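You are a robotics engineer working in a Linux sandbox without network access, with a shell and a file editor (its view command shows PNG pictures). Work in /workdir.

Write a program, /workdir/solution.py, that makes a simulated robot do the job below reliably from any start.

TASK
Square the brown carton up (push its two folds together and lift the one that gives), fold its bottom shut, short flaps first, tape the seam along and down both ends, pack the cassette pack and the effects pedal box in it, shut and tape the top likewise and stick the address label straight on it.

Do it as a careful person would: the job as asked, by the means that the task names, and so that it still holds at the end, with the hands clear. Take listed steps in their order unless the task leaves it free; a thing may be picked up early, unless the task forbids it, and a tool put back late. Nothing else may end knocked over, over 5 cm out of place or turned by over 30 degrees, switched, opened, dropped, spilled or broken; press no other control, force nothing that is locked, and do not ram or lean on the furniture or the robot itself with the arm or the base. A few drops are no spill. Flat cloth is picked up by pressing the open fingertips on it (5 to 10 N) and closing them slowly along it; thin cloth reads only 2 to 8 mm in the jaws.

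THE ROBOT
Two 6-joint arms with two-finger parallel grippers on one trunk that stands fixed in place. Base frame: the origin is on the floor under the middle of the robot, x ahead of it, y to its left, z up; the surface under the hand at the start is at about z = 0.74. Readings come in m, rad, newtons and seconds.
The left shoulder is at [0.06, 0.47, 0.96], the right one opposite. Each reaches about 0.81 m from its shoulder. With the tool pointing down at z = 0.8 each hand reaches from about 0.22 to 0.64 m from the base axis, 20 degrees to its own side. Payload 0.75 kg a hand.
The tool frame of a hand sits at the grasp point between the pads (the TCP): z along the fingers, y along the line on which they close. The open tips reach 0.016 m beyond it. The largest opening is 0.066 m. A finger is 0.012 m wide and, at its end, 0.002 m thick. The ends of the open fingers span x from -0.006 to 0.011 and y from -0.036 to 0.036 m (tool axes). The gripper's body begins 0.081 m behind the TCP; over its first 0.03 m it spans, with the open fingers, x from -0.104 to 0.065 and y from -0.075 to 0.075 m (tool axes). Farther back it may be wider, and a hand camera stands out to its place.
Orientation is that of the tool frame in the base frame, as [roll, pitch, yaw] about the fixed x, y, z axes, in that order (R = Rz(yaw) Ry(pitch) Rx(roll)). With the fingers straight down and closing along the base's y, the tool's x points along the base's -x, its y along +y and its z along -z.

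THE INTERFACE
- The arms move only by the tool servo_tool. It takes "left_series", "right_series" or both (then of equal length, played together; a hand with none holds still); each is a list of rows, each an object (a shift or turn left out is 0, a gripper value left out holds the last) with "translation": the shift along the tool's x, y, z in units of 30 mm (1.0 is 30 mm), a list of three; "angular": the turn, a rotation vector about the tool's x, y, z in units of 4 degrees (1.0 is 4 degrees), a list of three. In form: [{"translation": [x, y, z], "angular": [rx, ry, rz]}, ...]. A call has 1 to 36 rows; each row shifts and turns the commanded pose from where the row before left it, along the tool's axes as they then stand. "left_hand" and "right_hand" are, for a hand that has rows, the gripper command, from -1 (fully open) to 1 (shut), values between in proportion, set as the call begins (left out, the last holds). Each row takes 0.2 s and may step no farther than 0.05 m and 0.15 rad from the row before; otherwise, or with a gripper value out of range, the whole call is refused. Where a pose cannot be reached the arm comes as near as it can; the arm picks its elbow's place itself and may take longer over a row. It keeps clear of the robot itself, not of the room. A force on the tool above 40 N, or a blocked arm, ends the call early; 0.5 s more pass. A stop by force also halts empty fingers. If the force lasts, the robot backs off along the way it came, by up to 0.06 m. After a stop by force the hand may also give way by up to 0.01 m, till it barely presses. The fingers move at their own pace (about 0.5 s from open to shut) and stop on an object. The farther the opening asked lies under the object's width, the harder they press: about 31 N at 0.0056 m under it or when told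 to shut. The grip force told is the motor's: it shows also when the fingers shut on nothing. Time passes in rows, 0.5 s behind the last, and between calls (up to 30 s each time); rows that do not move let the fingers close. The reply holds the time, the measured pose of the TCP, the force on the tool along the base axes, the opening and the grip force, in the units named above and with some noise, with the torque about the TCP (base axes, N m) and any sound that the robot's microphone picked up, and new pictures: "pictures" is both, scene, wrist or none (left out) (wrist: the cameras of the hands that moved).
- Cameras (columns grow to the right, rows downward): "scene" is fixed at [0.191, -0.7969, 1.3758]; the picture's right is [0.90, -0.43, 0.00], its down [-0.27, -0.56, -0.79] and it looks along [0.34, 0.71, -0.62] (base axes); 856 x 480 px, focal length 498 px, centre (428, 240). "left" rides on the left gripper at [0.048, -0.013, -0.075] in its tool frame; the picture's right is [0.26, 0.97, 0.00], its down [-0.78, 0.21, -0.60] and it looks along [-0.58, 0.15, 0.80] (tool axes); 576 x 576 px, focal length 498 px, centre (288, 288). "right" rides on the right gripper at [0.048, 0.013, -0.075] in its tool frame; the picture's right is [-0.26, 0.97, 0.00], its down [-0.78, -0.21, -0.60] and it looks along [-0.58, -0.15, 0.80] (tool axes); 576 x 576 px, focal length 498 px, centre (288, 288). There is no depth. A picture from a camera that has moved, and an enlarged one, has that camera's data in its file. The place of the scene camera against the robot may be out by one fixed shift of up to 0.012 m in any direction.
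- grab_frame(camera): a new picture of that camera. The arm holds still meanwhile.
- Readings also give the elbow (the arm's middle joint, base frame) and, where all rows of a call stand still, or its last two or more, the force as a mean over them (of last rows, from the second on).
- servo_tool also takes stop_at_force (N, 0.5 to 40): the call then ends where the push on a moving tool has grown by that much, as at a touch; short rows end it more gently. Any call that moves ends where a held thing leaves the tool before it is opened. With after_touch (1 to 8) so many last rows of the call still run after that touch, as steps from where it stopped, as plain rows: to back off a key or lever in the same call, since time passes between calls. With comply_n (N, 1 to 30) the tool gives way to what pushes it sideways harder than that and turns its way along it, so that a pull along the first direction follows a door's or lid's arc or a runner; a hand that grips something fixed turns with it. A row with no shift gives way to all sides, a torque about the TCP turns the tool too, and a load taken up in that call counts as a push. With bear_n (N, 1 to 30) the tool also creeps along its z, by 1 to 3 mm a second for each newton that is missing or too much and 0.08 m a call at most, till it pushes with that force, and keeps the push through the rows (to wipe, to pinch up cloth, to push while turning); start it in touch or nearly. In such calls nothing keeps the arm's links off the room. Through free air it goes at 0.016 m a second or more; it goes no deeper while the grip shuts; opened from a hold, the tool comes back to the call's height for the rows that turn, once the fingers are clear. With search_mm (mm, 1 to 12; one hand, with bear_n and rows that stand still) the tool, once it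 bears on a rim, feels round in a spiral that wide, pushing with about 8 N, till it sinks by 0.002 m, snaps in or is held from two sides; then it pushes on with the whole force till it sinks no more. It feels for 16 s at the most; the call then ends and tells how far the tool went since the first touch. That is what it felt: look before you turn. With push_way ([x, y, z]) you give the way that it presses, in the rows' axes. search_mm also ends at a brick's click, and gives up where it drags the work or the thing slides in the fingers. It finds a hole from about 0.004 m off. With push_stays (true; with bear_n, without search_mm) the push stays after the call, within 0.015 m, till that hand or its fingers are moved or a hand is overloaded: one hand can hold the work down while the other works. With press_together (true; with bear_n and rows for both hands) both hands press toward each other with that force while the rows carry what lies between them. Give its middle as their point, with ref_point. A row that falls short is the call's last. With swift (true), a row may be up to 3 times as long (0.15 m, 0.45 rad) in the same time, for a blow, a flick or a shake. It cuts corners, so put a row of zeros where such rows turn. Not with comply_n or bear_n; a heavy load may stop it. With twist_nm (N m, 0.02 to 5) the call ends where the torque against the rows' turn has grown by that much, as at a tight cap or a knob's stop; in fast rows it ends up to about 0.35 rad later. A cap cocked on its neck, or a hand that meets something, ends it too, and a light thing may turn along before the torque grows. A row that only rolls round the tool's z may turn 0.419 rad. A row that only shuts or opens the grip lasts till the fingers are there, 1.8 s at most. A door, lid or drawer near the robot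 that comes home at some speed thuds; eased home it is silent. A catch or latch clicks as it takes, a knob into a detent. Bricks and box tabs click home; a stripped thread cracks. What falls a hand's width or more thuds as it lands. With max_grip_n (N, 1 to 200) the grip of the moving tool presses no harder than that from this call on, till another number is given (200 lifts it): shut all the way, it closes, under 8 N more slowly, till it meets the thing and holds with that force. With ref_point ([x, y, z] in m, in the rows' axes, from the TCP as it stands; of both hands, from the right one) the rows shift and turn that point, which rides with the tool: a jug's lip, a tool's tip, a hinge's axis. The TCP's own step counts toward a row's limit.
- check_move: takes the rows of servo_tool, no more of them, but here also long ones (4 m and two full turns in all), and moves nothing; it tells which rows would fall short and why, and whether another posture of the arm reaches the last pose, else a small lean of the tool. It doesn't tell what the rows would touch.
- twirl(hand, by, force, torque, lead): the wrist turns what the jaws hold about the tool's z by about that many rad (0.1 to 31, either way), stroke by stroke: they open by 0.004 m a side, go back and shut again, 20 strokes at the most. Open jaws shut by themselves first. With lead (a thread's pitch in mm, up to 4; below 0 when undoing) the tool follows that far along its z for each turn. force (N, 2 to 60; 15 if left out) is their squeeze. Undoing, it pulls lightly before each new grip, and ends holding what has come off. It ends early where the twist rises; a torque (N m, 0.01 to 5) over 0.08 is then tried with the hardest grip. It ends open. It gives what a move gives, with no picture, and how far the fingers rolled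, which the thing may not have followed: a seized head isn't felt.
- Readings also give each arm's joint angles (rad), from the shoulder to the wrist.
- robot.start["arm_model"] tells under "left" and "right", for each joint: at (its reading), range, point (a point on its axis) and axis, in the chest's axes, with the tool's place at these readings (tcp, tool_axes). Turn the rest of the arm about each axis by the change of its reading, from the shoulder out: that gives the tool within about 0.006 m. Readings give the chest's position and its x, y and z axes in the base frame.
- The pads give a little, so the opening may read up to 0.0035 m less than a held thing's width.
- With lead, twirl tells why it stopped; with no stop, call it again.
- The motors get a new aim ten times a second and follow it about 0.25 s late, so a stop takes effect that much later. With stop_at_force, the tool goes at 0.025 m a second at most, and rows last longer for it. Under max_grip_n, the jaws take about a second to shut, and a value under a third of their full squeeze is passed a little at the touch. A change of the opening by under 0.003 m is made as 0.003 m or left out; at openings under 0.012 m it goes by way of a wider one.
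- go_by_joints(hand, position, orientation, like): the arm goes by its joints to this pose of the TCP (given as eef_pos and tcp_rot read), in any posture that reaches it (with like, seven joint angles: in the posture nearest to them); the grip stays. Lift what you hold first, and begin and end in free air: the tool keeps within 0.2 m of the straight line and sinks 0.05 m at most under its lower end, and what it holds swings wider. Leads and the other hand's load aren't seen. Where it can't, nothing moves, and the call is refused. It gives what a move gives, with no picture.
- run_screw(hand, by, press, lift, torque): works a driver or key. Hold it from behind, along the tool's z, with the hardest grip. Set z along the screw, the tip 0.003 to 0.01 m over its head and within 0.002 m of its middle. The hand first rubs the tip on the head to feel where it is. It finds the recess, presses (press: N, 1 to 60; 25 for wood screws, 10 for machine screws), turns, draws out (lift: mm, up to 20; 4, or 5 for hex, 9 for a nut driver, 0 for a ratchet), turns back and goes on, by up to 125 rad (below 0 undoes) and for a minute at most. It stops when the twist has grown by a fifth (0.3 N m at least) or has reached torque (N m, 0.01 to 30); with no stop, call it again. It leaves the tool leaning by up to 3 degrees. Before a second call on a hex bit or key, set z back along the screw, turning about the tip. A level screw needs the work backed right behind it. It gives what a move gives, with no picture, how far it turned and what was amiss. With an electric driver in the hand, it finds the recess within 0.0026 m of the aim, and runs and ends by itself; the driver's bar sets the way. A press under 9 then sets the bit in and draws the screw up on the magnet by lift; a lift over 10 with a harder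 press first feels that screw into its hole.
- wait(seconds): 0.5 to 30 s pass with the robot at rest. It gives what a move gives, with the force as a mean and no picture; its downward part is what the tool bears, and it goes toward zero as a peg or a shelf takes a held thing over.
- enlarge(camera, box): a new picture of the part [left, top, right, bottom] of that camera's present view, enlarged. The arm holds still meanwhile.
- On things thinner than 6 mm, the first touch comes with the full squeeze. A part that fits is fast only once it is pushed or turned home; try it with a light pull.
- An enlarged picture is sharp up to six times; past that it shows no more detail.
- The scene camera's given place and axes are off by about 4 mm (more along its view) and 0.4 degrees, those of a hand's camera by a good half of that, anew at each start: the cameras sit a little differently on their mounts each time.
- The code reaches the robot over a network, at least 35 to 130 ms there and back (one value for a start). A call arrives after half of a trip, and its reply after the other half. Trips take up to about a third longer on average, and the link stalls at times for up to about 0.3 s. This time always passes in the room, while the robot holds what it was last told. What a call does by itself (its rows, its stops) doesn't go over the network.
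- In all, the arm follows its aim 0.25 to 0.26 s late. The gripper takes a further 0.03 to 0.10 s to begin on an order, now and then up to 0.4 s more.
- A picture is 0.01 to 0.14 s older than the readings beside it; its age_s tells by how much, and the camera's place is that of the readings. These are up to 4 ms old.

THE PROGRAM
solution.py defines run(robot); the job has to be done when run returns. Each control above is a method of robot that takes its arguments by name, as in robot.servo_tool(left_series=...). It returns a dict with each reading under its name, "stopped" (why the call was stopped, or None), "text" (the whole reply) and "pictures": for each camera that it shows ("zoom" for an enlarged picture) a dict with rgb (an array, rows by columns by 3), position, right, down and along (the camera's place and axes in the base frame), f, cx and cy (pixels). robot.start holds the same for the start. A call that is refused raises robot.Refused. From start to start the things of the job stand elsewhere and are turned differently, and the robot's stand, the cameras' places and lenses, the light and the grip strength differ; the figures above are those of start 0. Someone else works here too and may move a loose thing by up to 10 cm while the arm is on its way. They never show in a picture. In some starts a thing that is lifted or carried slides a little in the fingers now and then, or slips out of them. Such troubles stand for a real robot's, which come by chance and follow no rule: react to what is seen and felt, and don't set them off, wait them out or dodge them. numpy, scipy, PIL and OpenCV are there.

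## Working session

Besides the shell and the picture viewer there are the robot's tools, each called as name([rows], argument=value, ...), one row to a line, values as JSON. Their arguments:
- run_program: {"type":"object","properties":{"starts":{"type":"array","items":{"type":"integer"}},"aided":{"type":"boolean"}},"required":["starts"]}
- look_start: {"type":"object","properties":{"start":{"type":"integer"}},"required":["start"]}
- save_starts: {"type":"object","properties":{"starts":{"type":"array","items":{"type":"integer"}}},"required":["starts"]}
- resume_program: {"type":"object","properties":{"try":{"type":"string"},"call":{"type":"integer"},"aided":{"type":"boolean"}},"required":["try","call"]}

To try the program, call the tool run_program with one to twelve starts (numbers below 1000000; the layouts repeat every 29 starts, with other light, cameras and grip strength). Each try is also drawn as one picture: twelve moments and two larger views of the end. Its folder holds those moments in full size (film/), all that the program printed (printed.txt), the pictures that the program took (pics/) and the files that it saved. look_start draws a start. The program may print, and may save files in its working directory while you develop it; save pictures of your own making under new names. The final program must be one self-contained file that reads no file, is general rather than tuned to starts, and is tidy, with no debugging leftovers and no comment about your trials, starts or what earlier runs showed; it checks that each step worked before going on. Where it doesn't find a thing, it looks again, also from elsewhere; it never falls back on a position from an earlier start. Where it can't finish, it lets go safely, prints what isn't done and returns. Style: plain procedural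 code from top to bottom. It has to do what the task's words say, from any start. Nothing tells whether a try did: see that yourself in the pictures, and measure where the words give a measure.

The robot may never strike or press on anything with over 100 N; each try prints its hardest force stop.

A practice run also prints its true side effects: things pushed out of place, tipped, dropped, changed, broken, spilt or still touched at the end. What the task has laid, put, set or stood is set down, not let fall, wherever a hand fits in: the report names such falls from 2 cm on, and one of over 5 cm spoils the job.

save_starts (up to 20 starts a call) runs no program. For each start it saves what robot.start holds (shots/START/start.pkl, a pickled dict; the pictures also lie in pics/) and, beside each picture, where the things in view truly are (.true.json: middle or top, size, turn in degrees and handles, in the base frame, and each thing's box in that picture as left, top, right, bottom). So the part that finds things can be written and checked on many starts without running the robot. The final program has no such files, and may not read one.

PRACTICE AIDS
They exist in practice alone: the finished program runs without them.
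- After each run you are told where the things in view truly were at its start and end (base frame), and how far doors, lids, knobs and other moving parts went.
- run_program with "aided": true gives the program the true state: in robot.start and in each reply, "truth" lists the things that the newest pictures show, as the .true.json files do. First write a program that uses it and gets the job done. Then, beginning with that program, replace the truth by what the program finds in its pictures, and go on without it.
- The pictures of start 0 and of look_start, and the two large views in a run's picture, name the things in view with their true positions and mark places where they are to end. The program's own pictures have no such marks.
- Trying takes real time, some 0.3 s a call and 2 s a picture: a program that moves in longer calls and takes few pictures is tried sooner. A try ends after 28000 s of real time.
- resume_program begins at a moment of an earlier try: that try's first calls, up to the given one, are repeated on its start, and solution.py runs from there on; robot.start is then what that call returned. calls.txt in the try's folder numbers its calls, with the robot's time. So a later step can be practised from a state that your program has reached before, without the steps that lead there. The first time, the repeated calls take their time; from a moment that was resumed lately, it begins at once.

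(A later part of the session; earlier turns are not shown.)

View /workdir/view/a.png

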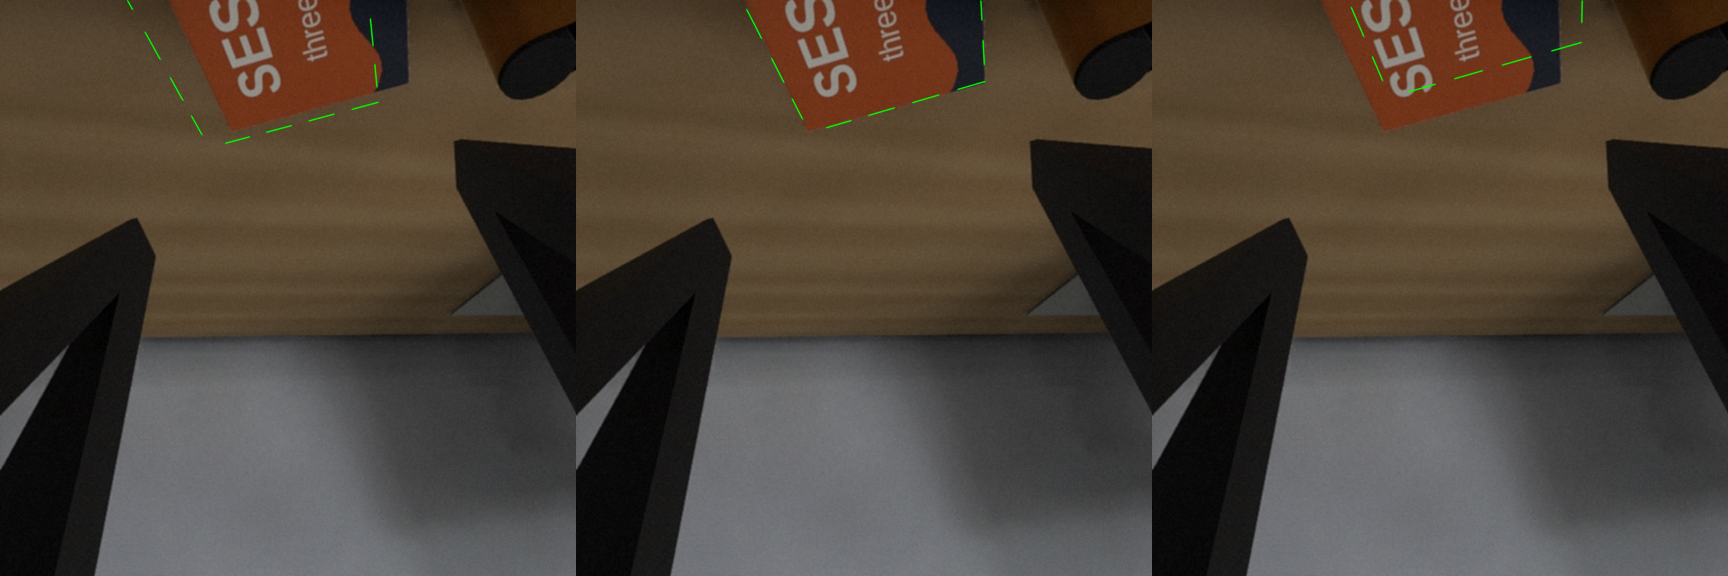

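```bash
cd /workdir; ls f bak; wc -l f/*; cat f/50_find.py
```

```text
bak:
01
02
03
04
05
06
07
08
09

f:
10_base.py
20_arm.py
25_move.py
30_see.py
40_cal.py
50_find.py
55_poses.py
58_places.py
60_carry.py
62_square.py
64_fold.py
66_tape.py
68_pack.py
90_run.py
   116 f/10_base.py
   155 f/20_arm.py
   292 f/25_move.py
   254 f/30_see.py
   181 f/40_cal.py
   402 f/50_find.py
   222 f/55_poses.py
   251 f/58_places.py
   186 f/60_carry.py
   115 f/62_square.py
   134 f/64_fold.py
   112 f/66_tape.py
   144 f/68_pack.py
    45 f/90_run.py
  2609 total
# ---------------------------------------------------------------- the things on the table
# A thing that stands on the table has the pose (x, y, yaw).

CARTON, CASSETTE, PEDAL, LABEL, GUN = 'carton', 'cassette pack', 'effects pedal box', 'label', 'tape gun'
GOODS = {PEDAL: vec(0.105, 0.052, 0.048), CASSETTE: vec(0.112, 0.054, 0.070)}
COLOUR = {PEDAL: 'teal', CASSETTE: 'orange'}
LABEL_LENGTH, LABEL_WIDTH, FEEDER_TOP = 0.114, 0.076, 0.815
LONG, SHORT, FLAP = 0.21, 0.15, 0.075                  # the carton's walls and flaps
ROLL, ROLLER, ROLLER_RADIUS = vec(0.0365, 0.01, 0), vec(0.1415, -0.051, 0), 0.0115
HANDLE = vec(-0.153, -0.03, -0.014), vec(-0.023, -0.004, 0.014)
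GUN_HEIGHT = 0.769
GOOD_FIT = 0.12


def axes_of(pose, z=TABLE):
    return at_height(pose, z), about_axis(2, np.radians(pose[2]))


def boxes_of(name, pose):
    """The boxes that the arms keep clear of. The label points to its free end."""
    if name in GOODS:
        corners = [(GOODS[name] * vec(-0.5, -0.5, 0), GOODS[name] * vec(0.5, 0.5, 1))]
    elif name == LABEL:
        corners = [((-0.087, -0.061, 0), (0.035, 0.061, 0.073))]
    elif name == GUN:
        return gun_boxes(*axes_of(pose, GUN_HEIGHT))
    else:
        corners = [((-LONG / 2, -0.126, 0), (LONG / 2 + SHORT, 0.126, 0.009))]
    return [block(*axes_of(pose), low, high) for low, high in corners]


def gun_boxes(p, R):
    return [block(p, R, *corners) for corners in (HANDLE, ((-0.02, -0.05, -0.028), (0.085, 0.06, 0.028)),
                                                  ((0.085, -0.063, -0.028), (0.153, -0.005, 0.028)))]


def circle(middle, radius, count):
    return middle + radius * vec([heading(a) for a in np.arange(count) * 360 / count])


def gun_model():
    handle = faces_of(block(np.zeros(3), np.eye(3), HANDLE[0] + 0.002, HANDLE[1] - 0.002))
    faces, lines = [handle], [outline(handle), outline(circle(ROLL + UP * 0.025, 0.038, 16))]
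    for middle, radius, half, count in ((ROLL, 0.053, 0.024, 24), (ROLLER, ROLLER_RADIUS, 0.026, 8)):
        rim = circle(middle - UP * half, radius, count)
        lines += [outline(rim), outline(rim + 2 * half * UP)]
        caps = rim[(np.arange(count // 2)[:, None] + [0, 1, count // 2, count // 2 + 1]) % count]
        faces += [[face(a, b - a, 2 * half * UP) for a, b in outline(rim)], caps, caps + 2 * half * UP]
    return np.vstack(faces), np.vstack(lines)


def flat_model():
    """The upper layer of the flat carton: fold A is at -x, and fold C, which gives, at +x."""
    a, slot, c = -LONG / 2, SHORT - LONG / 2, LONG / 2 + SHORT
    lines = [[(a - 0.001, -0.047, 0.008), (a - 0.001, 0.047, 0.008)], [(c + 0.001, -0.05, 0.011), (c + 0.001, 0.05, 0.011)]]
    for side, (start, end, hinge, low, high) in product((1, -1), ((a + 0.003, slot - 0.003, 0.047, 0.008, 0.012),
                                                                  (slot + 0.002, c - 0.002, 0.0505, 0.015, 0.011))):
        flap = face(vec(start, side * hinge, low), vec(end - start, 0, high - low), vec(0, side * FLAP, 0))
        lines += list(outline(flap)[1:])
    return face(vec(a, -0.125, 0), vec(c - a, 0, 0), vec(0, 0.25, 0))[None] + UP * TABLE, vec(lines) + UP * TABLE


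def model_of(name):
    """The faces and lines of a thing that stands at (0, 0, 0)."""
    if name == GUN:
        return [part + UP * GUN_HEIGHT for part in gun_model()]
    if name == CARTON:
        return flat_model()
    if name == LABEL:
        faces = face(vec(-LABEL_LENGTH / 2, -LABEL_WIDTH / 2, FEEDER_TOP), vec(LABEL_LENGTH, 0, 0),
                     vec(0, LABEL_WIDTH, 0))[None]
    else:
        faces = faces_of(boxes_of(name, np.zeros(3))[0])
    return faces, outline(faces)


def shape_of(name):
    faces, lines = model_of(name)
    return lambda pose: (placed(faces, pose), placed(lines, pose))


def colour_maps(view):
    red, yellow, bright = np.moveaxis(tints(view.rgb) - S.table_tint[view.camera], -1, 0)
    pixel = view.f / max(norm(view.p - vec(0.5, -0.1, TABLE)), 0.35)
    dips = cv2.morphologyEx(bright.astype('f4'), cv2.MORPH_BLACKHAT, np.ones((2 * int(0.006 * pixel) + 1,) * 2))
    brown = cv2.GaussianBlur(ramp(np.abs(red), 0.25, 0.12) * ramp(np.abs(yellow), 0.3, 0.15), (0, 0), 0.008 * pixel)
    maps = {'orange': ramp(red, 0.2, 0.32) * ramp(red, 0.8, 0.62) * ramp(yellow, -0.25, -0.12),
            'red': ramp(red, 0.4, 0.6) * ramp(yellow, -0.02, -0.15),
            'teal': ramp(red, -0.42, -0.56),
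            'white': ramp(bright, 0.15, 0.4) * ramp(yellow, -0.1, -0.2),
            'dark': ramp(bright, -0.15, -0.4) * ramp(yellow, -0.15, -0.28) * ramp(red, 0.1, -0.05),
            'brown': brown,
            'table': ramp(yellow, -0.17, -0.08),
            'slot': 3 * cv2.GaussianBlur(ramp(dips, 0.1, 0.45) * ramp(brown, 0.4, 0.6), (0, 0), 0.004 * pixel)}
    return {colour: values.astype('f4') for colour, values in maps.items()}


def colour_marks(name):
    """Groups of points on and around a thing: (colour, points, weight of the group)."""
    if name in GOODS:
        colour, (a, b, c) = COLOUR[name], GOODS[name]
        body = grid(np.linspace(-0.46, 0.46, 6) * a, np.linspace(-0.44, 0.44, 4) * b, TABLE + vec(0.1, 0.5, 0.95) * c)
        return [(colour, body, 1.3), (colour, circle(UP * (TABLE + c / 2), 0.09, 12), -0.7)]
    if name == LABEL:
        around = np.vstack([grid(np.linspace(-0.07, 0.01, 5), (-0.048, 0.048), [FEEDER_TOP]),
                            grid([-0.068], np.linspace(-0.04, 0.04, 6), [FEEDER_TOP])])
        sheet = grid(np.linspace(-0.052, 0.052, 7), np.linspace(-0.034, 0.034, 5), [FEEDER_TOP])
        return [('white', sheet, 0.7), ('dark', around, 0.5), ('white', around, -0.5), ('dark', sheet, -0.3)]
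    if name == GUN:
        handle = grid(np.linspace(-0.148, -0.028, 10), (-0.024, -0.01), [GUN_HEIGHT + 0.01])
        top = ROLL + UP * (GUN_HEIGHT + 0.025)
        return [('red', handle, 0.8), ('red', np.vstack([circle(top, 0.015, 4), circle(top, 0.032, 10)]), 0.35),
                ('red', circle(top, 0.047, 10), -0.3)]
    across, slot = np.r_[np.linspace(0.056, 0.12, 6), -np.linspace(0.056, 0.12, 6)], SHORT - LONG / 2
    beside = np.vstack([grid((slot - 0.02, slot + 0.02), across[::2], [TABLE + 0.012]),
                        grid([slot], (-0.15, -0.025, 0, 0.025, 0.15), [TABLE + 0.012])])
    sheet = grid(np.linspace(-0.09, 0.24, 5), (-0.11, 0, 0.11), [TABLE + 0.012])
    return [('slot', grid([slot], across, [TABLE + 0.012]), 0.8), ('slot', beside, -1), ('brown', sheet, 0.3)]


def colours(view):
    if not hasattr(view, 'colours'):
        view.colours = colour_maps(view)
    return view.colours


def resembles(view, name, pose):
    """Whether what the picture shows of a thing at this pose has its colours. None if it shows too little."""
    marks = []
    for colour, points, weight in colour_marks(name):
        seen = visible(view, placed(points, pose), np.zeros((0, 4, 3)), name)
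        if seen.mean() >= 0.3:
            marks.append((colours(view)[colour], points[seen], weight))
    total = sum(weight for _, _, weight in marks if weight > 0)
    return bool(match(view, marks, pose) / total > (0.25 if name in GOODS else 0.4)) if total >= 0.5 else None


def spot(view, name, low=(0.2, -0.8, -180), high=(0.8, 0.42, 180)):
    """Searches a picture for a thing by its colours and then by its edges. None if it is not there."""
    def allowed(poses):
        points = poses * vec(1, 1, 0) + UP * (TABLE + 0.03)
        gaps = [box_distance(points, box) for other in (GUN, 'leaflet') if other != name
                for box in S.things.get(other, [])]
        return (np.min(gaps, 0) > 0.02) & (poses[:, 0] > S.near_edge) & (poses[:, 1] < S.left_edge)

    marks = [(colours(view)[colour], points, weight) for colour, points, weight in colour_marks(name)]
    guesses = [scan(view, marks, low, high, allowed)[0]]
    if name in GOODS:
        guesses = [guesses[0] + vec(0, 0, by) + heading(guesses[0][2] + by) * along
                   for by in (0, -25, 25) for along in (0, -0.025, 0.025, -0.05, 0.05)]
    if name == CARTON:
        guesses.append(vec(*placed(vec([[2 * SHORT - LONG, 0, 0]]), guesses[0])[0, :2], wrap(guesses[0][2] + 180)))
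    pose, _, quality = best_fit([view], shape_of(name), guesses, (0.008, 0.008, 6), name)
    return pose if quality > GOOD_FIT and resembles(view, name, pose) else None


def table_edges(view):
    """The x of the table's near edge and the y of its left edge."""
    def edge(places, points_at):
        shares = []
        for place in places:
            points = np.vstack([points_at(place + step) for step in (-0.02, -0.01, 0.01, 0.02)])
            pixels = project(view, points)
            seen = (inside(view, pixels) & ~behind_arms(view, points)).reshape(4, -1).all(0)
            table = sample(colours(view)['table'], pixels).reshape(4, -1)[:, seen]
            shares.append(vec(-1, -1, 1, 1) @ table.sum(1) / (seen.sum() + 3) / 2)
        return places[np.argmax(np.abs(shares))] if np.abs(shares).max() > 0.25 else None

    near = edge(np.arange(0.14, 0.4, 0.004), lambda x: grid([x], np.arange(-0.6, 0.2, 0.02), [TABLE]))
    left = edge(np.arange(0.2, 0.5, 0.004), lambda y: grid(np.arange(0.36, 0.9, 0.015), [y], [TABLE]))
    return near or 0.3, left or 0.3


def note(name, pose):
    pose = vec(pose)
    if name in GOODS and name in S.pose:
        pose[2] = S.pose[name][2] + wrap(pose[2] - S.pose[name][2], 180)
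    S.pose[name], S.things[name] = pose, boxes_of(name, pose)


def is_free(h):
    return not len(S.carried[h]) and not S.force[h].any()


def view_from(h, target, way, far=0.3):
    """Takes the hand's camera to a place that lies this way from the target. None if it cannot get there."""
    options = [q for _ in range(300)
               for q in postures(h, *looking(h, target + unit(unit(way) + S.rng.normal(0, 0.2, 3)) * far, target,
                                             S.rng.uniform(0, 360))) if slack(h, q) > 0.15]
    for q in sorted(options, key=lambda q: norm(q - S.q[h]))[:80]:
        if clearance(h, q, width=WIDE)[0] > S.gap + 0.01 and route(h, q) is not None:
            travel(h, q)
            grip(h, WIDE)
            return picture(h)
    return None


def table_views(first):
    """Pictures of the table, one after the other: from the scene camera, then from the free hands."""
    yield first
    free = [h for h in HANDS if is_free(h)]
    for h in free:
        park(h)
    yield picture(SCENE)
    for h, x, y in ((RIGHT, 0.48, -0.55), (LEFT, 0.5, 0.15), (RIGHT, 0.48, -0.2), (LEFT, 0.38, 0.05),
                    (LEFT, 0.6, 0.25), (RIGHT, 0.4, -0.68), (RIGHT, 0.6, -0.45)):
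        view = view_from(h, vec(x, y, TABLE), UP, 0.42) if h in free else None
        if view:
            yield view
            park(h)


def locate(name, first=None):
    """Searches the whole table for a thing."""
    for view in table_views(first or picture(SCENE)):
        pose = spot(view, name)
        if pose is not None:
            return note(name, pose)
    raise Trouble(f'the {name} was not found')


def look_again(name, *hands):
    """Brings a thing's pose up to date from close by, and searches for the thing if it has gone."""
    def refit(guess, spread):
        pose, score, quality = fit(views, shape_of(name), guess, spread, name)
        verdicts = [resembles(view, name, pose) for view in views]
        agreed = any(verdicts) or all(verdict is None for verdict in verdicts)
        return score * agreed, quality * agreed, pose

    before, span = S.pose[name], vec(0.13, 0.13, 180)
    views = [picture(h) for h in hands] + [close_up(S.things[name][0][0], 0.25 if name in (CARTON, GUN) else 0.16)]
    found = [refit(before, (0.006, 0.006, 4))]
    if found[0][1] < 2 * GOOD_FIT:
        spotted = [spot(view, name, before - span, before + span) for view in views]
        found += [refit(pose, (0.003, 0.003, 2)) for pose in spotted if pose is not None]
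    _, quality, pose = max(found, key=lambda option: option[0])
    if quality > (GOOD_FIT if name == CARTON else 1.5 * GOOD_FIT):
        return note(name, pose)
    for h in hands:
        back_off(h)
    locate(name)


def back_off(h, by=0.06, along=0.5):
    """Draws the hand back along its fingers and up, if it has room for that."""
    p, R = aim(h)
    for share in (along, 0.5, 0.2, 0):
        way = unit(UP * (1 - share) - R[:, 2] * share)
        plan = follow(h, S.goal[h], line((p, R), (p + way * by, R), 0.012, 6))
        if way[2] > -0.05 and plan is not None and clearance(h, plan[-1], [*S.things, 'arm', 'table'])[0] > 0.004:
            move(h, (p + way * by, R), step=0.012)
            return True
    return False


def survey():
    view = picture(SCENE)
    S.near_edge, S.left_edge = table_edges(view)
    for name in (GUN, CARTON, LABEL, *GOODS):
        locate(name, view)
    del S.things['unseen']
    S.gap = 0.02


# ---------------------------------------------------------------- the opened carton
# Lying on its side, it has the pose (x, y, yaw, opening angle). Standing, it has the pose
# (x, y, yaw, shear, and the angles of its four upper flaps), and its rim is at S.rim.
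# It then has the axes d (from end B to end A) and f (from the near wall to the far one).

NEAR, END_A, FAR, END_B = 4, 5, 6, 7
HALF_LONG, HALF_SHORT, END = 0.1067, 0.0767, 0.1085     # to the hinges, and to the outside of an end
BOARD = 0.0035
BOTTOM_UP, UPRIGHT, FLOOR = 0.913, 0.8395, 0.748


def tube(corners, axis, angles, lower_flaps, taped=False):
    faces = []
    for (a, b), hinge, angle in zip(outline(vec(corners)), (0.0505, 0.047) * 2, angles):
        along = unit(b - a)
        inward = np.cross(axis, along)
        inward = inward * np.sign(inward @ (np.mean(corners, 0) - a))
        a2, width = a + along * 0.004, b - a - along * 0.008
        faces += [face(a - axis * 0.0505, b - a, axis * (0.0505 + hinge)),
                  face(a2 + axis * hinge - (inward * cos(angle) - axis * sin(angle)) * 0.001 * sin(angle), width,
                       FLAP * (axis * cos(angle) + inward * sin(angle)))]
        if lower_flaps:
            faces.append(face(a2 - axis * hinge, width, -axis * FLAP))
    faces = vec(faces)
    walls, upper, lower = np.split(faces.reshape(4, -1, 4, 3), (1, 2), 1)
    edges = (walls, (1,) if lower_flaps else (0, 1)), (upper, (0, 1, 3) if taped else range(4)), (lower, (1, 2, 3))
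    return faces, np.vstack([outline(part)[k::4] for part, sides in edges for k in sides])


def lying(pose):
    o, R = axes_of(pose, TABLE + 0.001)
    u, wall = R[:, 0] * (LONG / 2 + 0.002), (R[:, 0] * cos(pose[3]) + UP * sin(pose[3])) * (SHORT + 0.005)
    return tube([o - u, o + u, o + u + wall, o - u + wall], -R[:, 1], [0] * 4, True)


def standing(pose):
    c, d = at_height(pose, S.rim - 0.047), heading(pose[2]) * (HALF_LONG + 0.001)
    f = heading(pose[2] - 90 + pose[3]) * (HALF_SHORT + 0.001)
    return tube([c - d - f, c + d - f, c + d + f, c - d + f], UP, pose[4:], S.rim == BOTTOM_UP, S.rim in S.taped)


def note_carton(pose):
    S.pose[CARTON] = pose = vec(pose)
    o, R = axes_of(pose)
    points = ((lying if len(pose) == 4 else standing)(pose)[0].reshape(-1, 3) - o) @ R
    S.things[CARTON] = [block(o, R, points.min(0) - 0.001, points.max(0) + 0.003)]
    if len(pose) > 4:
        S.c, S.d, S.f = at_height(pose, S.rim), R[:, 0], -R[:, 1]


def on_carton(s, w, z):
    """A place along d, along f and above the rim."""
    return S.c + S.d * s + S.f * w + UP * z


def is_taped():
    return len(S.pose[CARTON]) > 4 and S.rim in S.taped


def look_at_carton(*hands, expect=None):
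    """Brings the opened carton's pose up to date. expect gives the angles that should have changed."""
    guess = S.pose[CARTON].copy()
    shape, spread = (lying, vec(0.006, 0.006, 3, 4)) if len(guess) == 4 else (standing, vec(0.006, 0.006, 3, 1, *[3] * 4))
    if is_taped():
        spread[4:] = 0.001
    for k, angle in (expect or {}).items():
        guess[k] = angle
    views = [picture(h) for h in hands] + [close_up(S.things[CARTON][0][0], 0.23)]
    near = [guess] + [guess + np.pad(by, (0, len(guess) - 3)) for by in grid((-0.015, 0.015), (-0.015, 0.015), [0])]
    pose, _, quality = best_fit(views, shape, near, spread, CARTON)
    if quality < GOOD_FIT:
        around = grid(*[np.linspace(-0.1, 0.1, 9)] * 2, (-12, 0, 12))
        pose, _, quality = best_fit(views, shape, guess + np.pad(around, ((0, 0), (0, len(guess) - 3))), spread, CARTON)
    for h in HANDS:
        view = view_from(h, S.things[CARTON][0][0], UP, 0.4) if quality < GOOD_FIT and is_free(h) else None
        if view:
            views.append(view)
            pose, _, quality = best_fit([view], shape, guess + np.pad(around, ((0, 0), (0, len(guess) - 3))), spread, CARTON)
    if quality < GOOD_FIT:
        raise Trouble('the carton was not found')
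    for k in expect or {}:
        tries = [np.r_[pose[:k], angle, pose[k + 1:]] for angle in np.arange(2, 125, 12)]
        freed = np.where(np.arange(len(pose)) == k, 4, spread / 4)
        expected, other = fit(views, shape, pose, freed, CARTON), best_fit(views, shape, tries, freed, CARTON)
        pose = other[0] if other[1] > expected[1] + 3.5 else expected[0]
    note_carton(fit(views, shape, pose, spread / 2, CARTON)[0] if expect else pose)
    return S.pose[CARTON]


def carton_views(point, way):
    """Pictures of a place on the carton that faces this way: from the scene camera, then from the free hands."""
    if unit(corrected(S.scene).p - point) @ way > 0.3:
        yield close_up(point, 0.15)
    for h in sorted(HANDS, key=lambda h: norm(point + way - SHOULDER[h])):
        view = view_from(h, point, way + 0.7 * UP, 0.28) if is_free(h) else None
        if view:
            yield view


def sight_of(points, way):
    """The picture that shows the most of these points on the carton, and which of them it shows."""
    best = None, np.zeros(len(points), bool)
    for view in carton_views(points.mean(0), way):
        seen = visible(view, points + way * 0.006, standing(S.pose[CARTON])[0], CARTON)
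        if seen.mean() > 0.7:
            return view, seen
        if seen.sum() > best[1].sum():
            best = view, seen
    if best[1].mean() < 0.4:
        raise Trouble('no camera can see that part of the carton')
    return best


def patch(s, w, z):
    return vec([on_carton(*point) for point in product(s, w, z)])


def is_packed(name):
    """Whether the colour of one of the goods shows inside the carton."""
    top = FLOOR + GOODS[name][2] - S.rim
    points = patch(np.linspace(-0.09, 0.09, 19), np.linspace(-0.06, 0.06, 13), [top])
    view, seen = sight_of(points, UP)
    return sample(colours(view)[COLOUR[name]], project(view, points[seen])).sum() > 12


def tape_share(points, way):
    """How much of a line of points on the carton is yellower than the card on both sides of it."""
    rows = vec([points + S.f * w for w in (-0.045, 0, 0.045)])
    view, seen = sight_of(rows.reshape(-1, 3), way)
    seen, yellow = seen.reshape(3, -1), sample(tints(view.rgb)[..., 1], project(view, rows))
    return (yellow[1][seen[1]] > np.median(yellow[::2][seen[::2]]) + 0.15).mean()


def tape_shares():
    """How much tape there is along the seam and down each end."""
    along, down = np.linspace(-0.095, 0.095, 12), np.linspace(-0.03, -0.008, 5)
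    shares = [tape_share(patch(along, (-0.008, 0.008), [TOP]), UP)]
    return shares + [tape_share(patch([END * side], (-0.008, 0.008), down), S.d * side) for side in (1, -1)]
```

```bash
cd /workdir; cat f/60_carry.py; cat f/68_pack.py
```

```text
# ---------------------------------------------------------------- picking up and setting down

WEIGHT = {PEDAL: 2.5, CASSETTE: 2.0, GUN: 3.5}
SQUEEZE = {PEDAL: 18, CASSETTE: 16, GUN: FULL_SQUEEZE}


def has_moved(before, now):
    return norm((now - before)[:3] * vec(1, 1, 0.002)) > 0.02


def reach_for(h, name, poses_at, opening):
    """Takes the hand to the first of its poses at a thing, and gives them anew after a look from there."""
    before = S.pose[name]
    approach(h, *poses_at(before), grip_to=opening)
    if name == CARTON and len(before) > 3:
        look_at_carton(h)
    else:
        look_again(name, h)
    if has_moved(before, S.pose[name]):
        raise Trouble(f'the {name} is not where it was')
    poses = poses_at(S.pose[name])
    if norm(aim(h)[0] - poses[0][0]) > 0.03:
        approach(h, *poses, grip_to=opening)
    return poses


def close_on(h, what, width, tolerance):
    """Shuts the jaws, and opens them again if they have not met a thing of this width."""
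    opening = S.width[h]
    grip(h, 0, SQUEEZE.get(what, FULL_SQUEEZE))
    if abs(S.width[h] - width) > tolerance:
        move(h, aim(h), aim(h), grip=opening)
        raise Trouble(f'the {h} hand missed the {what}')
    S.gripped[h] = S.width[h]


def pick(h, name, pose_at, opening, width, onward=()):
    """Grips a thing. pose_at(pose, z) gives the hand's pose at z over its grip."""
    def poses_at(pose):
        return [*(pose_at(pose, z) for z in (0.07, 0.042, 0.014, 0)), *onward]

    over, near, half, down, *_ = reach_for(h, name, poses_at, opening)
    move(h, near)
    settle(h)
    for pose in (half, down):
        move(h, pose, step=0.01)
        if lag(h)[2] < -0.008:
            move(h, over, step=0.01)
            raise Trouble(f'a finger came down on the {name}')
    close_on(h, name, width, 0.005)
    balls = in_tool(h, np.vstack([balls_in(box, 0.014) for box in S.things.pop(name)]))
    take_up(h, balls, WEIGHT[name], balls[:, :3].mean(0))
    S.held[h] = name, down, opening


def haul(h, end):
    """Carries a thing over to a pose, as low as is safe."""
    for z in (0.04, 0.07, 0.1, 0.15, 0.2):
        poses = [(at_height(aim(h)[0], end[0][2] + z), aim(h)[1]), moved(end, UP * z)]
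        plan = follow(h, S.goal[h], path(h, *poses))
        if is_smooth(plan) and clearance(h, plan[len(path(h, poses[0])) - 1:]).min() > 0.012:
            return move(h, *poses)
    shift(h, UP * max(end[0][2] + 0.1 - aim(h)[0][2], 0))
    approach(h, moved(end, UP * 0.1), end)


def lower(h, poses):
    """Lowers the held thing through the poses, but not beyond a touch: it may have slid in the fingers."""
    floor = 0
    for p, R in poses:
        move(h, (at_height(p, max(p[2], floor)), R), step=0.006)
        if lag(h)[2] < -0.0055:
            floor = where(h)[0][2] - 0.002


def set_down(h, end, pose):
    """Sets the held thing down at its new pose, for which the hand has to be at the end pose."""
    haul(h, end)
    move(h, moved(end, UP * 0.025))
    settle(h)
    lower(h, [moved(end, UP * z) for z in (0.016, 0.011, 0.006, 0.002, -0.002)])
    end = at_height(end[0], max(where(h)[0][2], end[0][2])), end[1]
    name, _, opening = S.held.pop(h)
    take_up(h)
    note(name, pose)
    move(h, end, end, grip=opening)
    shift(h, UP * 0.07, step=0.015)
    look_again(name, h)


def carry(name, place):
    """Moves one of the goods to a place."""
    _, *way = carrying_way(name, place, grips_on(name, S.pose[name]))
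    if not way:
        raise Trouble(f'the {name} cannot be moved')
    h, pose_at, poses = way
    park(OTHER[h])
    pick(h, name, pose_at, WIDE, GOODS[name][1] - 0.0015, poses[1:])
    set_down(h, poses[-1], place)
    park(h)


def make_room(zone):
    """Moves the goods that stand in the zone out of it. If there is no good place, they are gripped anew on the way."""
    for _ in range(6):
        gaps = {name: gap_to(zone, S.things[name]) for name in GOODS if name in S.things}
        names = [name for name, gap in gaps.items() if gap < 0.008]
        options = [(*new_place(name, zone), name) for name in names]
        options = [option for option in options if option[0] > gaps[option[2]] + 0.003]
        if all(margin < 0.006 for margin, _, _ in options):
            relays = [(*new_place(name, (), handing_worth), name) for name in names if handing_worth(name, S.pose[name]) < -0.02]
            options = [relay for relay in relays if relay[0] > 0.004] or options
        if not options:
            return
        _, place, name = max(options, key=lambda option: option[0])
        carry(name, place)


def let_go():
    """Ends all pushing, puts back what is still held, and takes both hands away."""
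    for h in HANDS:
        S.gripped[h] = 0
        play({h: [where(h)] * 2})
        if h in S.way_out:
            move(h, *S.way_out.pop(h), step=0.008)
    if len(S.pose.get(CARTON, ())) > 4 and not is_taped():
        note_carton(np.minimum(S.pose[CARTON], vec(*[np.inf] * 4, 45, 180, 45, 180)))
    for h in HANDS:
        if h in S.held and S.width[h] > 0.012:
            name, pose, _ = S.held[h]
            set_down(h, *(gun_return() if name == GUN else (pose, S.pose[name])))
        elif h in S.held:
            name = S.held.pop(h)[0]
            note(name, vec(*where(h)[0][:2], S.pose[name][2]))
        take_up(h)
        if clearance(h, S.q[h], ['arm', 'trunk'])[0] < S.gap:
            move(h, aim(h), aim(h), grip=max(S.width[h], 0.02))
            draw_out(h)
    for h in HANDS:
        park(h)


def give_up():
    """Lets go as well as the arms can."""
    for _ in range(3):
        try:
            return let_go()
        except (Trouble, S.robot.Refused) as trouble:
            print(f'The hands are not clear yet, since {trouble}.')


def draw_out(h):
    """Draws the fingers back along their length, or else upward, till they are clear of everything."""
    for _ in range(8):
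        if clearance(h, S.q[h], ['arm', 'trunk'])[0] > S.gap or not back_off(h, 0.025, along=1.0):
            return


def check_table():
    """Looks whether everything on the table is still where it was."""
    for h in HANDS:
        park(h)
    view = picture(SCENE)
    for name in [name for name in (GUN, LABEL, *GOODS) if name in S.things]:
        if resembles(view, name, S.pose[name]) is False:
            look_again(name)
    if len(S.pose[CARTON]) == 3:
        look_again(CARTON)
    else:
        look_at_carton(expect=None if is_taped() else dict(list(enumerate(S.pose[CARTON]))[4:]))


def attempt(step, *details, tries=6):
    """Does a step, and begins it afresh when it has gone wrong."""
    for tried in range(1, tries + 1):
        try:
            if tried > 1:
                let_go()
                check_table()
            return step(*details)
        except Trouble as trouble:
            if tried == tries:
                raise
            print(f'Trying again, since {trouble}.')


# ---------------------------------------------------------------- turning over and packing

def turn_over():
    """Both hands clamp the carton by its ends and roll it onto its taped bottom."""
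    make_room(work_zone())
    pose = look_at_carton()
    keys = flip_keys(pose, S.site)
    for h, above in ((RIGHT, UP * 0.08 - S.f * 0.05), (LEFT, UP * 0.1)):
        poses = [each[:2] for each in flip_poses(h, keys)]
        approach(h, moved(poses[0], above), *poses, grip_to=WIDE * (h == LEFT))
        move(h, poses[0], step=0.015)
    if has_moved(pose, look_at_carton()):
        raise Trouble('the carton is not where it was')
    keys = flip_keys(S.pose[CARTON], S.site)[1:]
    for h in HANDS:
        move(h, flip_poses(h, keys)[0], step=0.01)
        settle(h)
    steps = [4, 4, 6, 6] + [4] * 9 + [16, 4, 4]
    rows = [row for a, b, count in zip(keys, keys[1:], steps) for row in between([a, b], count)]
    play({h: flip_poses(h, rows[:-8]) for h in HANDS})
    play({h: flip_poses(h, rows[-8:]) for h in HANDS})
    S.rim = UPRIGHT
    note_carton(vec(*S.site, 0, 0, 0, 0, 0))
    move(LEFT, moved(aim(LEFT), S.d * 0.005 + UP * 0.05), moved(aim(LEFT), S.d * 0.04 + UP * 0.17))
    shift(RIGHT, -S.f * 0.08 - S.d * 0.02 + UP * 0.2)
    for h in HANDS:
        park(h)
    look_at_carton()


def bring_near(name):
    """Moves one of the goods, from hand to hand if need be, to where the right hand can load it from."""
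    zone = site_balls(S.pose[CARTON])
    for need in (0.02, -0.03, -0.05, -0.06):
        if loading_worth(name, S.pose[name]) > need:
            return
        margin, place = new_place(name, zone, loading_worth)
        if margin < 0.003:
            margin, place = max((margin, place), new_place(name, zone, handing_worth), key=lambda found: found[0])
        if margin < -0.008:
            break
        carry(name, place)
    raise Trouble(f'the {name} cannot be brought near the carton')


def pack(name):
    """The right hand sets one of the goods on the carton's floor."""
    look_again(name)
    slide_to(S.site)
    bring_near(name)
    pick(RIGHT, name, partial(loading_grip, name), WIDE, GOODS[name][1] - 0.0015,
         [loading_grip(name, S.pose[name], LOAD_LIFT), *loading_way(name)])
    move(RIGHT, loading_grip(name, S.pose[name], 0.03), loading_grip(name, S.pose[name], LOAD_LIFT))
    look_at_carton()
    way = loading_way(name)
    move(RIGHT, way[0])
    settle(RIGHT)
    move(RIGHT, way[1], step=0.008)
    lower(RIGHT, way[2:])
    if where(RIGHT)[0][2] > way[-1][0][2] + 0.022:
        move(RIGHT, *way[1::-1], step=0.008)
        raise Trouble(f'the {name} did not go down to the floor')
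    del S.held[RIGHT]
    take_up(RIGHT)
    move(RIGHT, aim(RIGHT), aim(RIGHT), grip=WIDE)
    move(RIGHT, moved(way[-1], UP * 0.04), moved(way[-1], UP * 0.19 + S.f * 0.005), step=0.012)
    park(RIGHT)
    look_at_carton()
    if not is_packed(name):
        locate(name)
        raise Trouble(f'the {name} is not in the carton')


# ---------------------------------------------------------------- the label

def take_label():
    """The left hand peels the label off its feeder."""
    look_again(LABEL)
    S.skew = label_skew()
    way = label_way if plans(LEFT, label_way(S.pose[LABEL], S.skew)) else peeling
    reach_for(LEFT, LABEL, lambda pose: way(pose, S.skew), 0.03)
    _, before, on, *peel, lifted = peeling(S.pose[LABEL], S.skew)
    move(LEFT, before, step=0.01)
    settle(LEFT)
    move(LEFT, on, step=0.005)
    grip(LEFT, 0)
    move(LEFT, *peel, step=0.005)
    move(LEFT, lifted)
    if is_on_feeder():
        raise Trouble('the label is still on its feeder')
    look_at_carton()
    bring(LEFT, *(laying(*key, S.skew) for key in LAY))


def is_on_feeder():
    """Whether the scene camera shows the label on its feeder."""
    view = close_up(S.things[LABEL][0][0], 0.16)
    sheet = placed(grid(np.linspace(-0.05, 0.01, 7), np.linspace(-0.03, 0.03, 7), [FEEDER_TOP]), S.pose[LABEL])
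    held = behind_balls(view.p, sheet, (where(LEFT)[0] - heading(S.pose[LABEL][2]) * 0.06)[None], 0.07)
    seen = sheet[visible(view, sheet, np.zeros((0, 4, 3)), LABEL) & ~held]
    return len(seen) > 10 and sample(colours(view)['white'], project(view, seen)).mean() > 0.5


def stick_label():
    """The left hand lays the label on, and the right one presses it down."""
    settle(LEFT)
    move(LEFT, *(laying(*key, S.skew) for key in LAY[1:]), step=0.005)
    approach(RIGHT, dabbing(-0.05, 0.06), dabbing(-0.045, 0), dabbing(0.05, 0), grip_to=0.04)
    dab(-0.045, False)
    move(LEFT, laying(0.043, 0.016, S.skew), grip=0.012)
    move(LEFT, laying(0.05, 0.018, S.skew), laying(0.11, 0.018, S.skew), step=0.004)
    move(LEFT, laying(0.17, 0.08, S.skew), step=0.012)
    park(LEFT)
    for s in (-0.02, 0.005, 0.028, 0.05):
        dab(s)
    move(RIGHT, dabbing(0.05, 0.08))
    park(RIGHT)


def dab(s, lift=True):
    if S.force[RIGHT].any():
        shift(RIGHT, UP * 0.012, step=0.006)
    move(RIGHT, dabbing(s, 0.012), step=0.012)
    move(RIGHT, dabbing(s, 0), (*dabbing(s, 0), -UP * 8), step=0.005)
    if lift:
        move(RIGHT, dabbing(s, 0), dabbing(s, 0.012), step=0.006)


def label_on_carton():
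    """The label's place along and across the carton's top, and its angle to the seam."""
    def shape(pose):
        return [part + UP * (S.rim + TOP - FEEDER_TOP) for part in shape_of(LABEL)(pose)]

    pose = look_at_carton()
    view, _ = sight_of(patch(np.linspace(-0.06, 0.06, 7), np.linspace(-0.07, 0, 5), [TOP]), UP)
    guesses = [vec(*on_carton(s, LABEL_SIDE, 0)[:2], pose[2] + by) for s in (-0.015, 0, 0.015) for by in (-10, 0, 10)]
    label, _, quality = best_fit([view], shape, guesses, (0.008, 0.008, 5), CARTON)
    sheet = placed(grid(np.linspace(-0.05, 0.05, 7), (-0.033, 0.033), [S.rim + TOP]), label)
    if quality < GOOD_FIT or sample(colours(view)['white'], project(view, sheet)).mean() < 0.3:
        raise Trouble('the label is not on the carton')
    middle = at_height(label, S.rim) - S.c
    return middle @ S.d, middle @ S.f, label[2] - pose[2]
```

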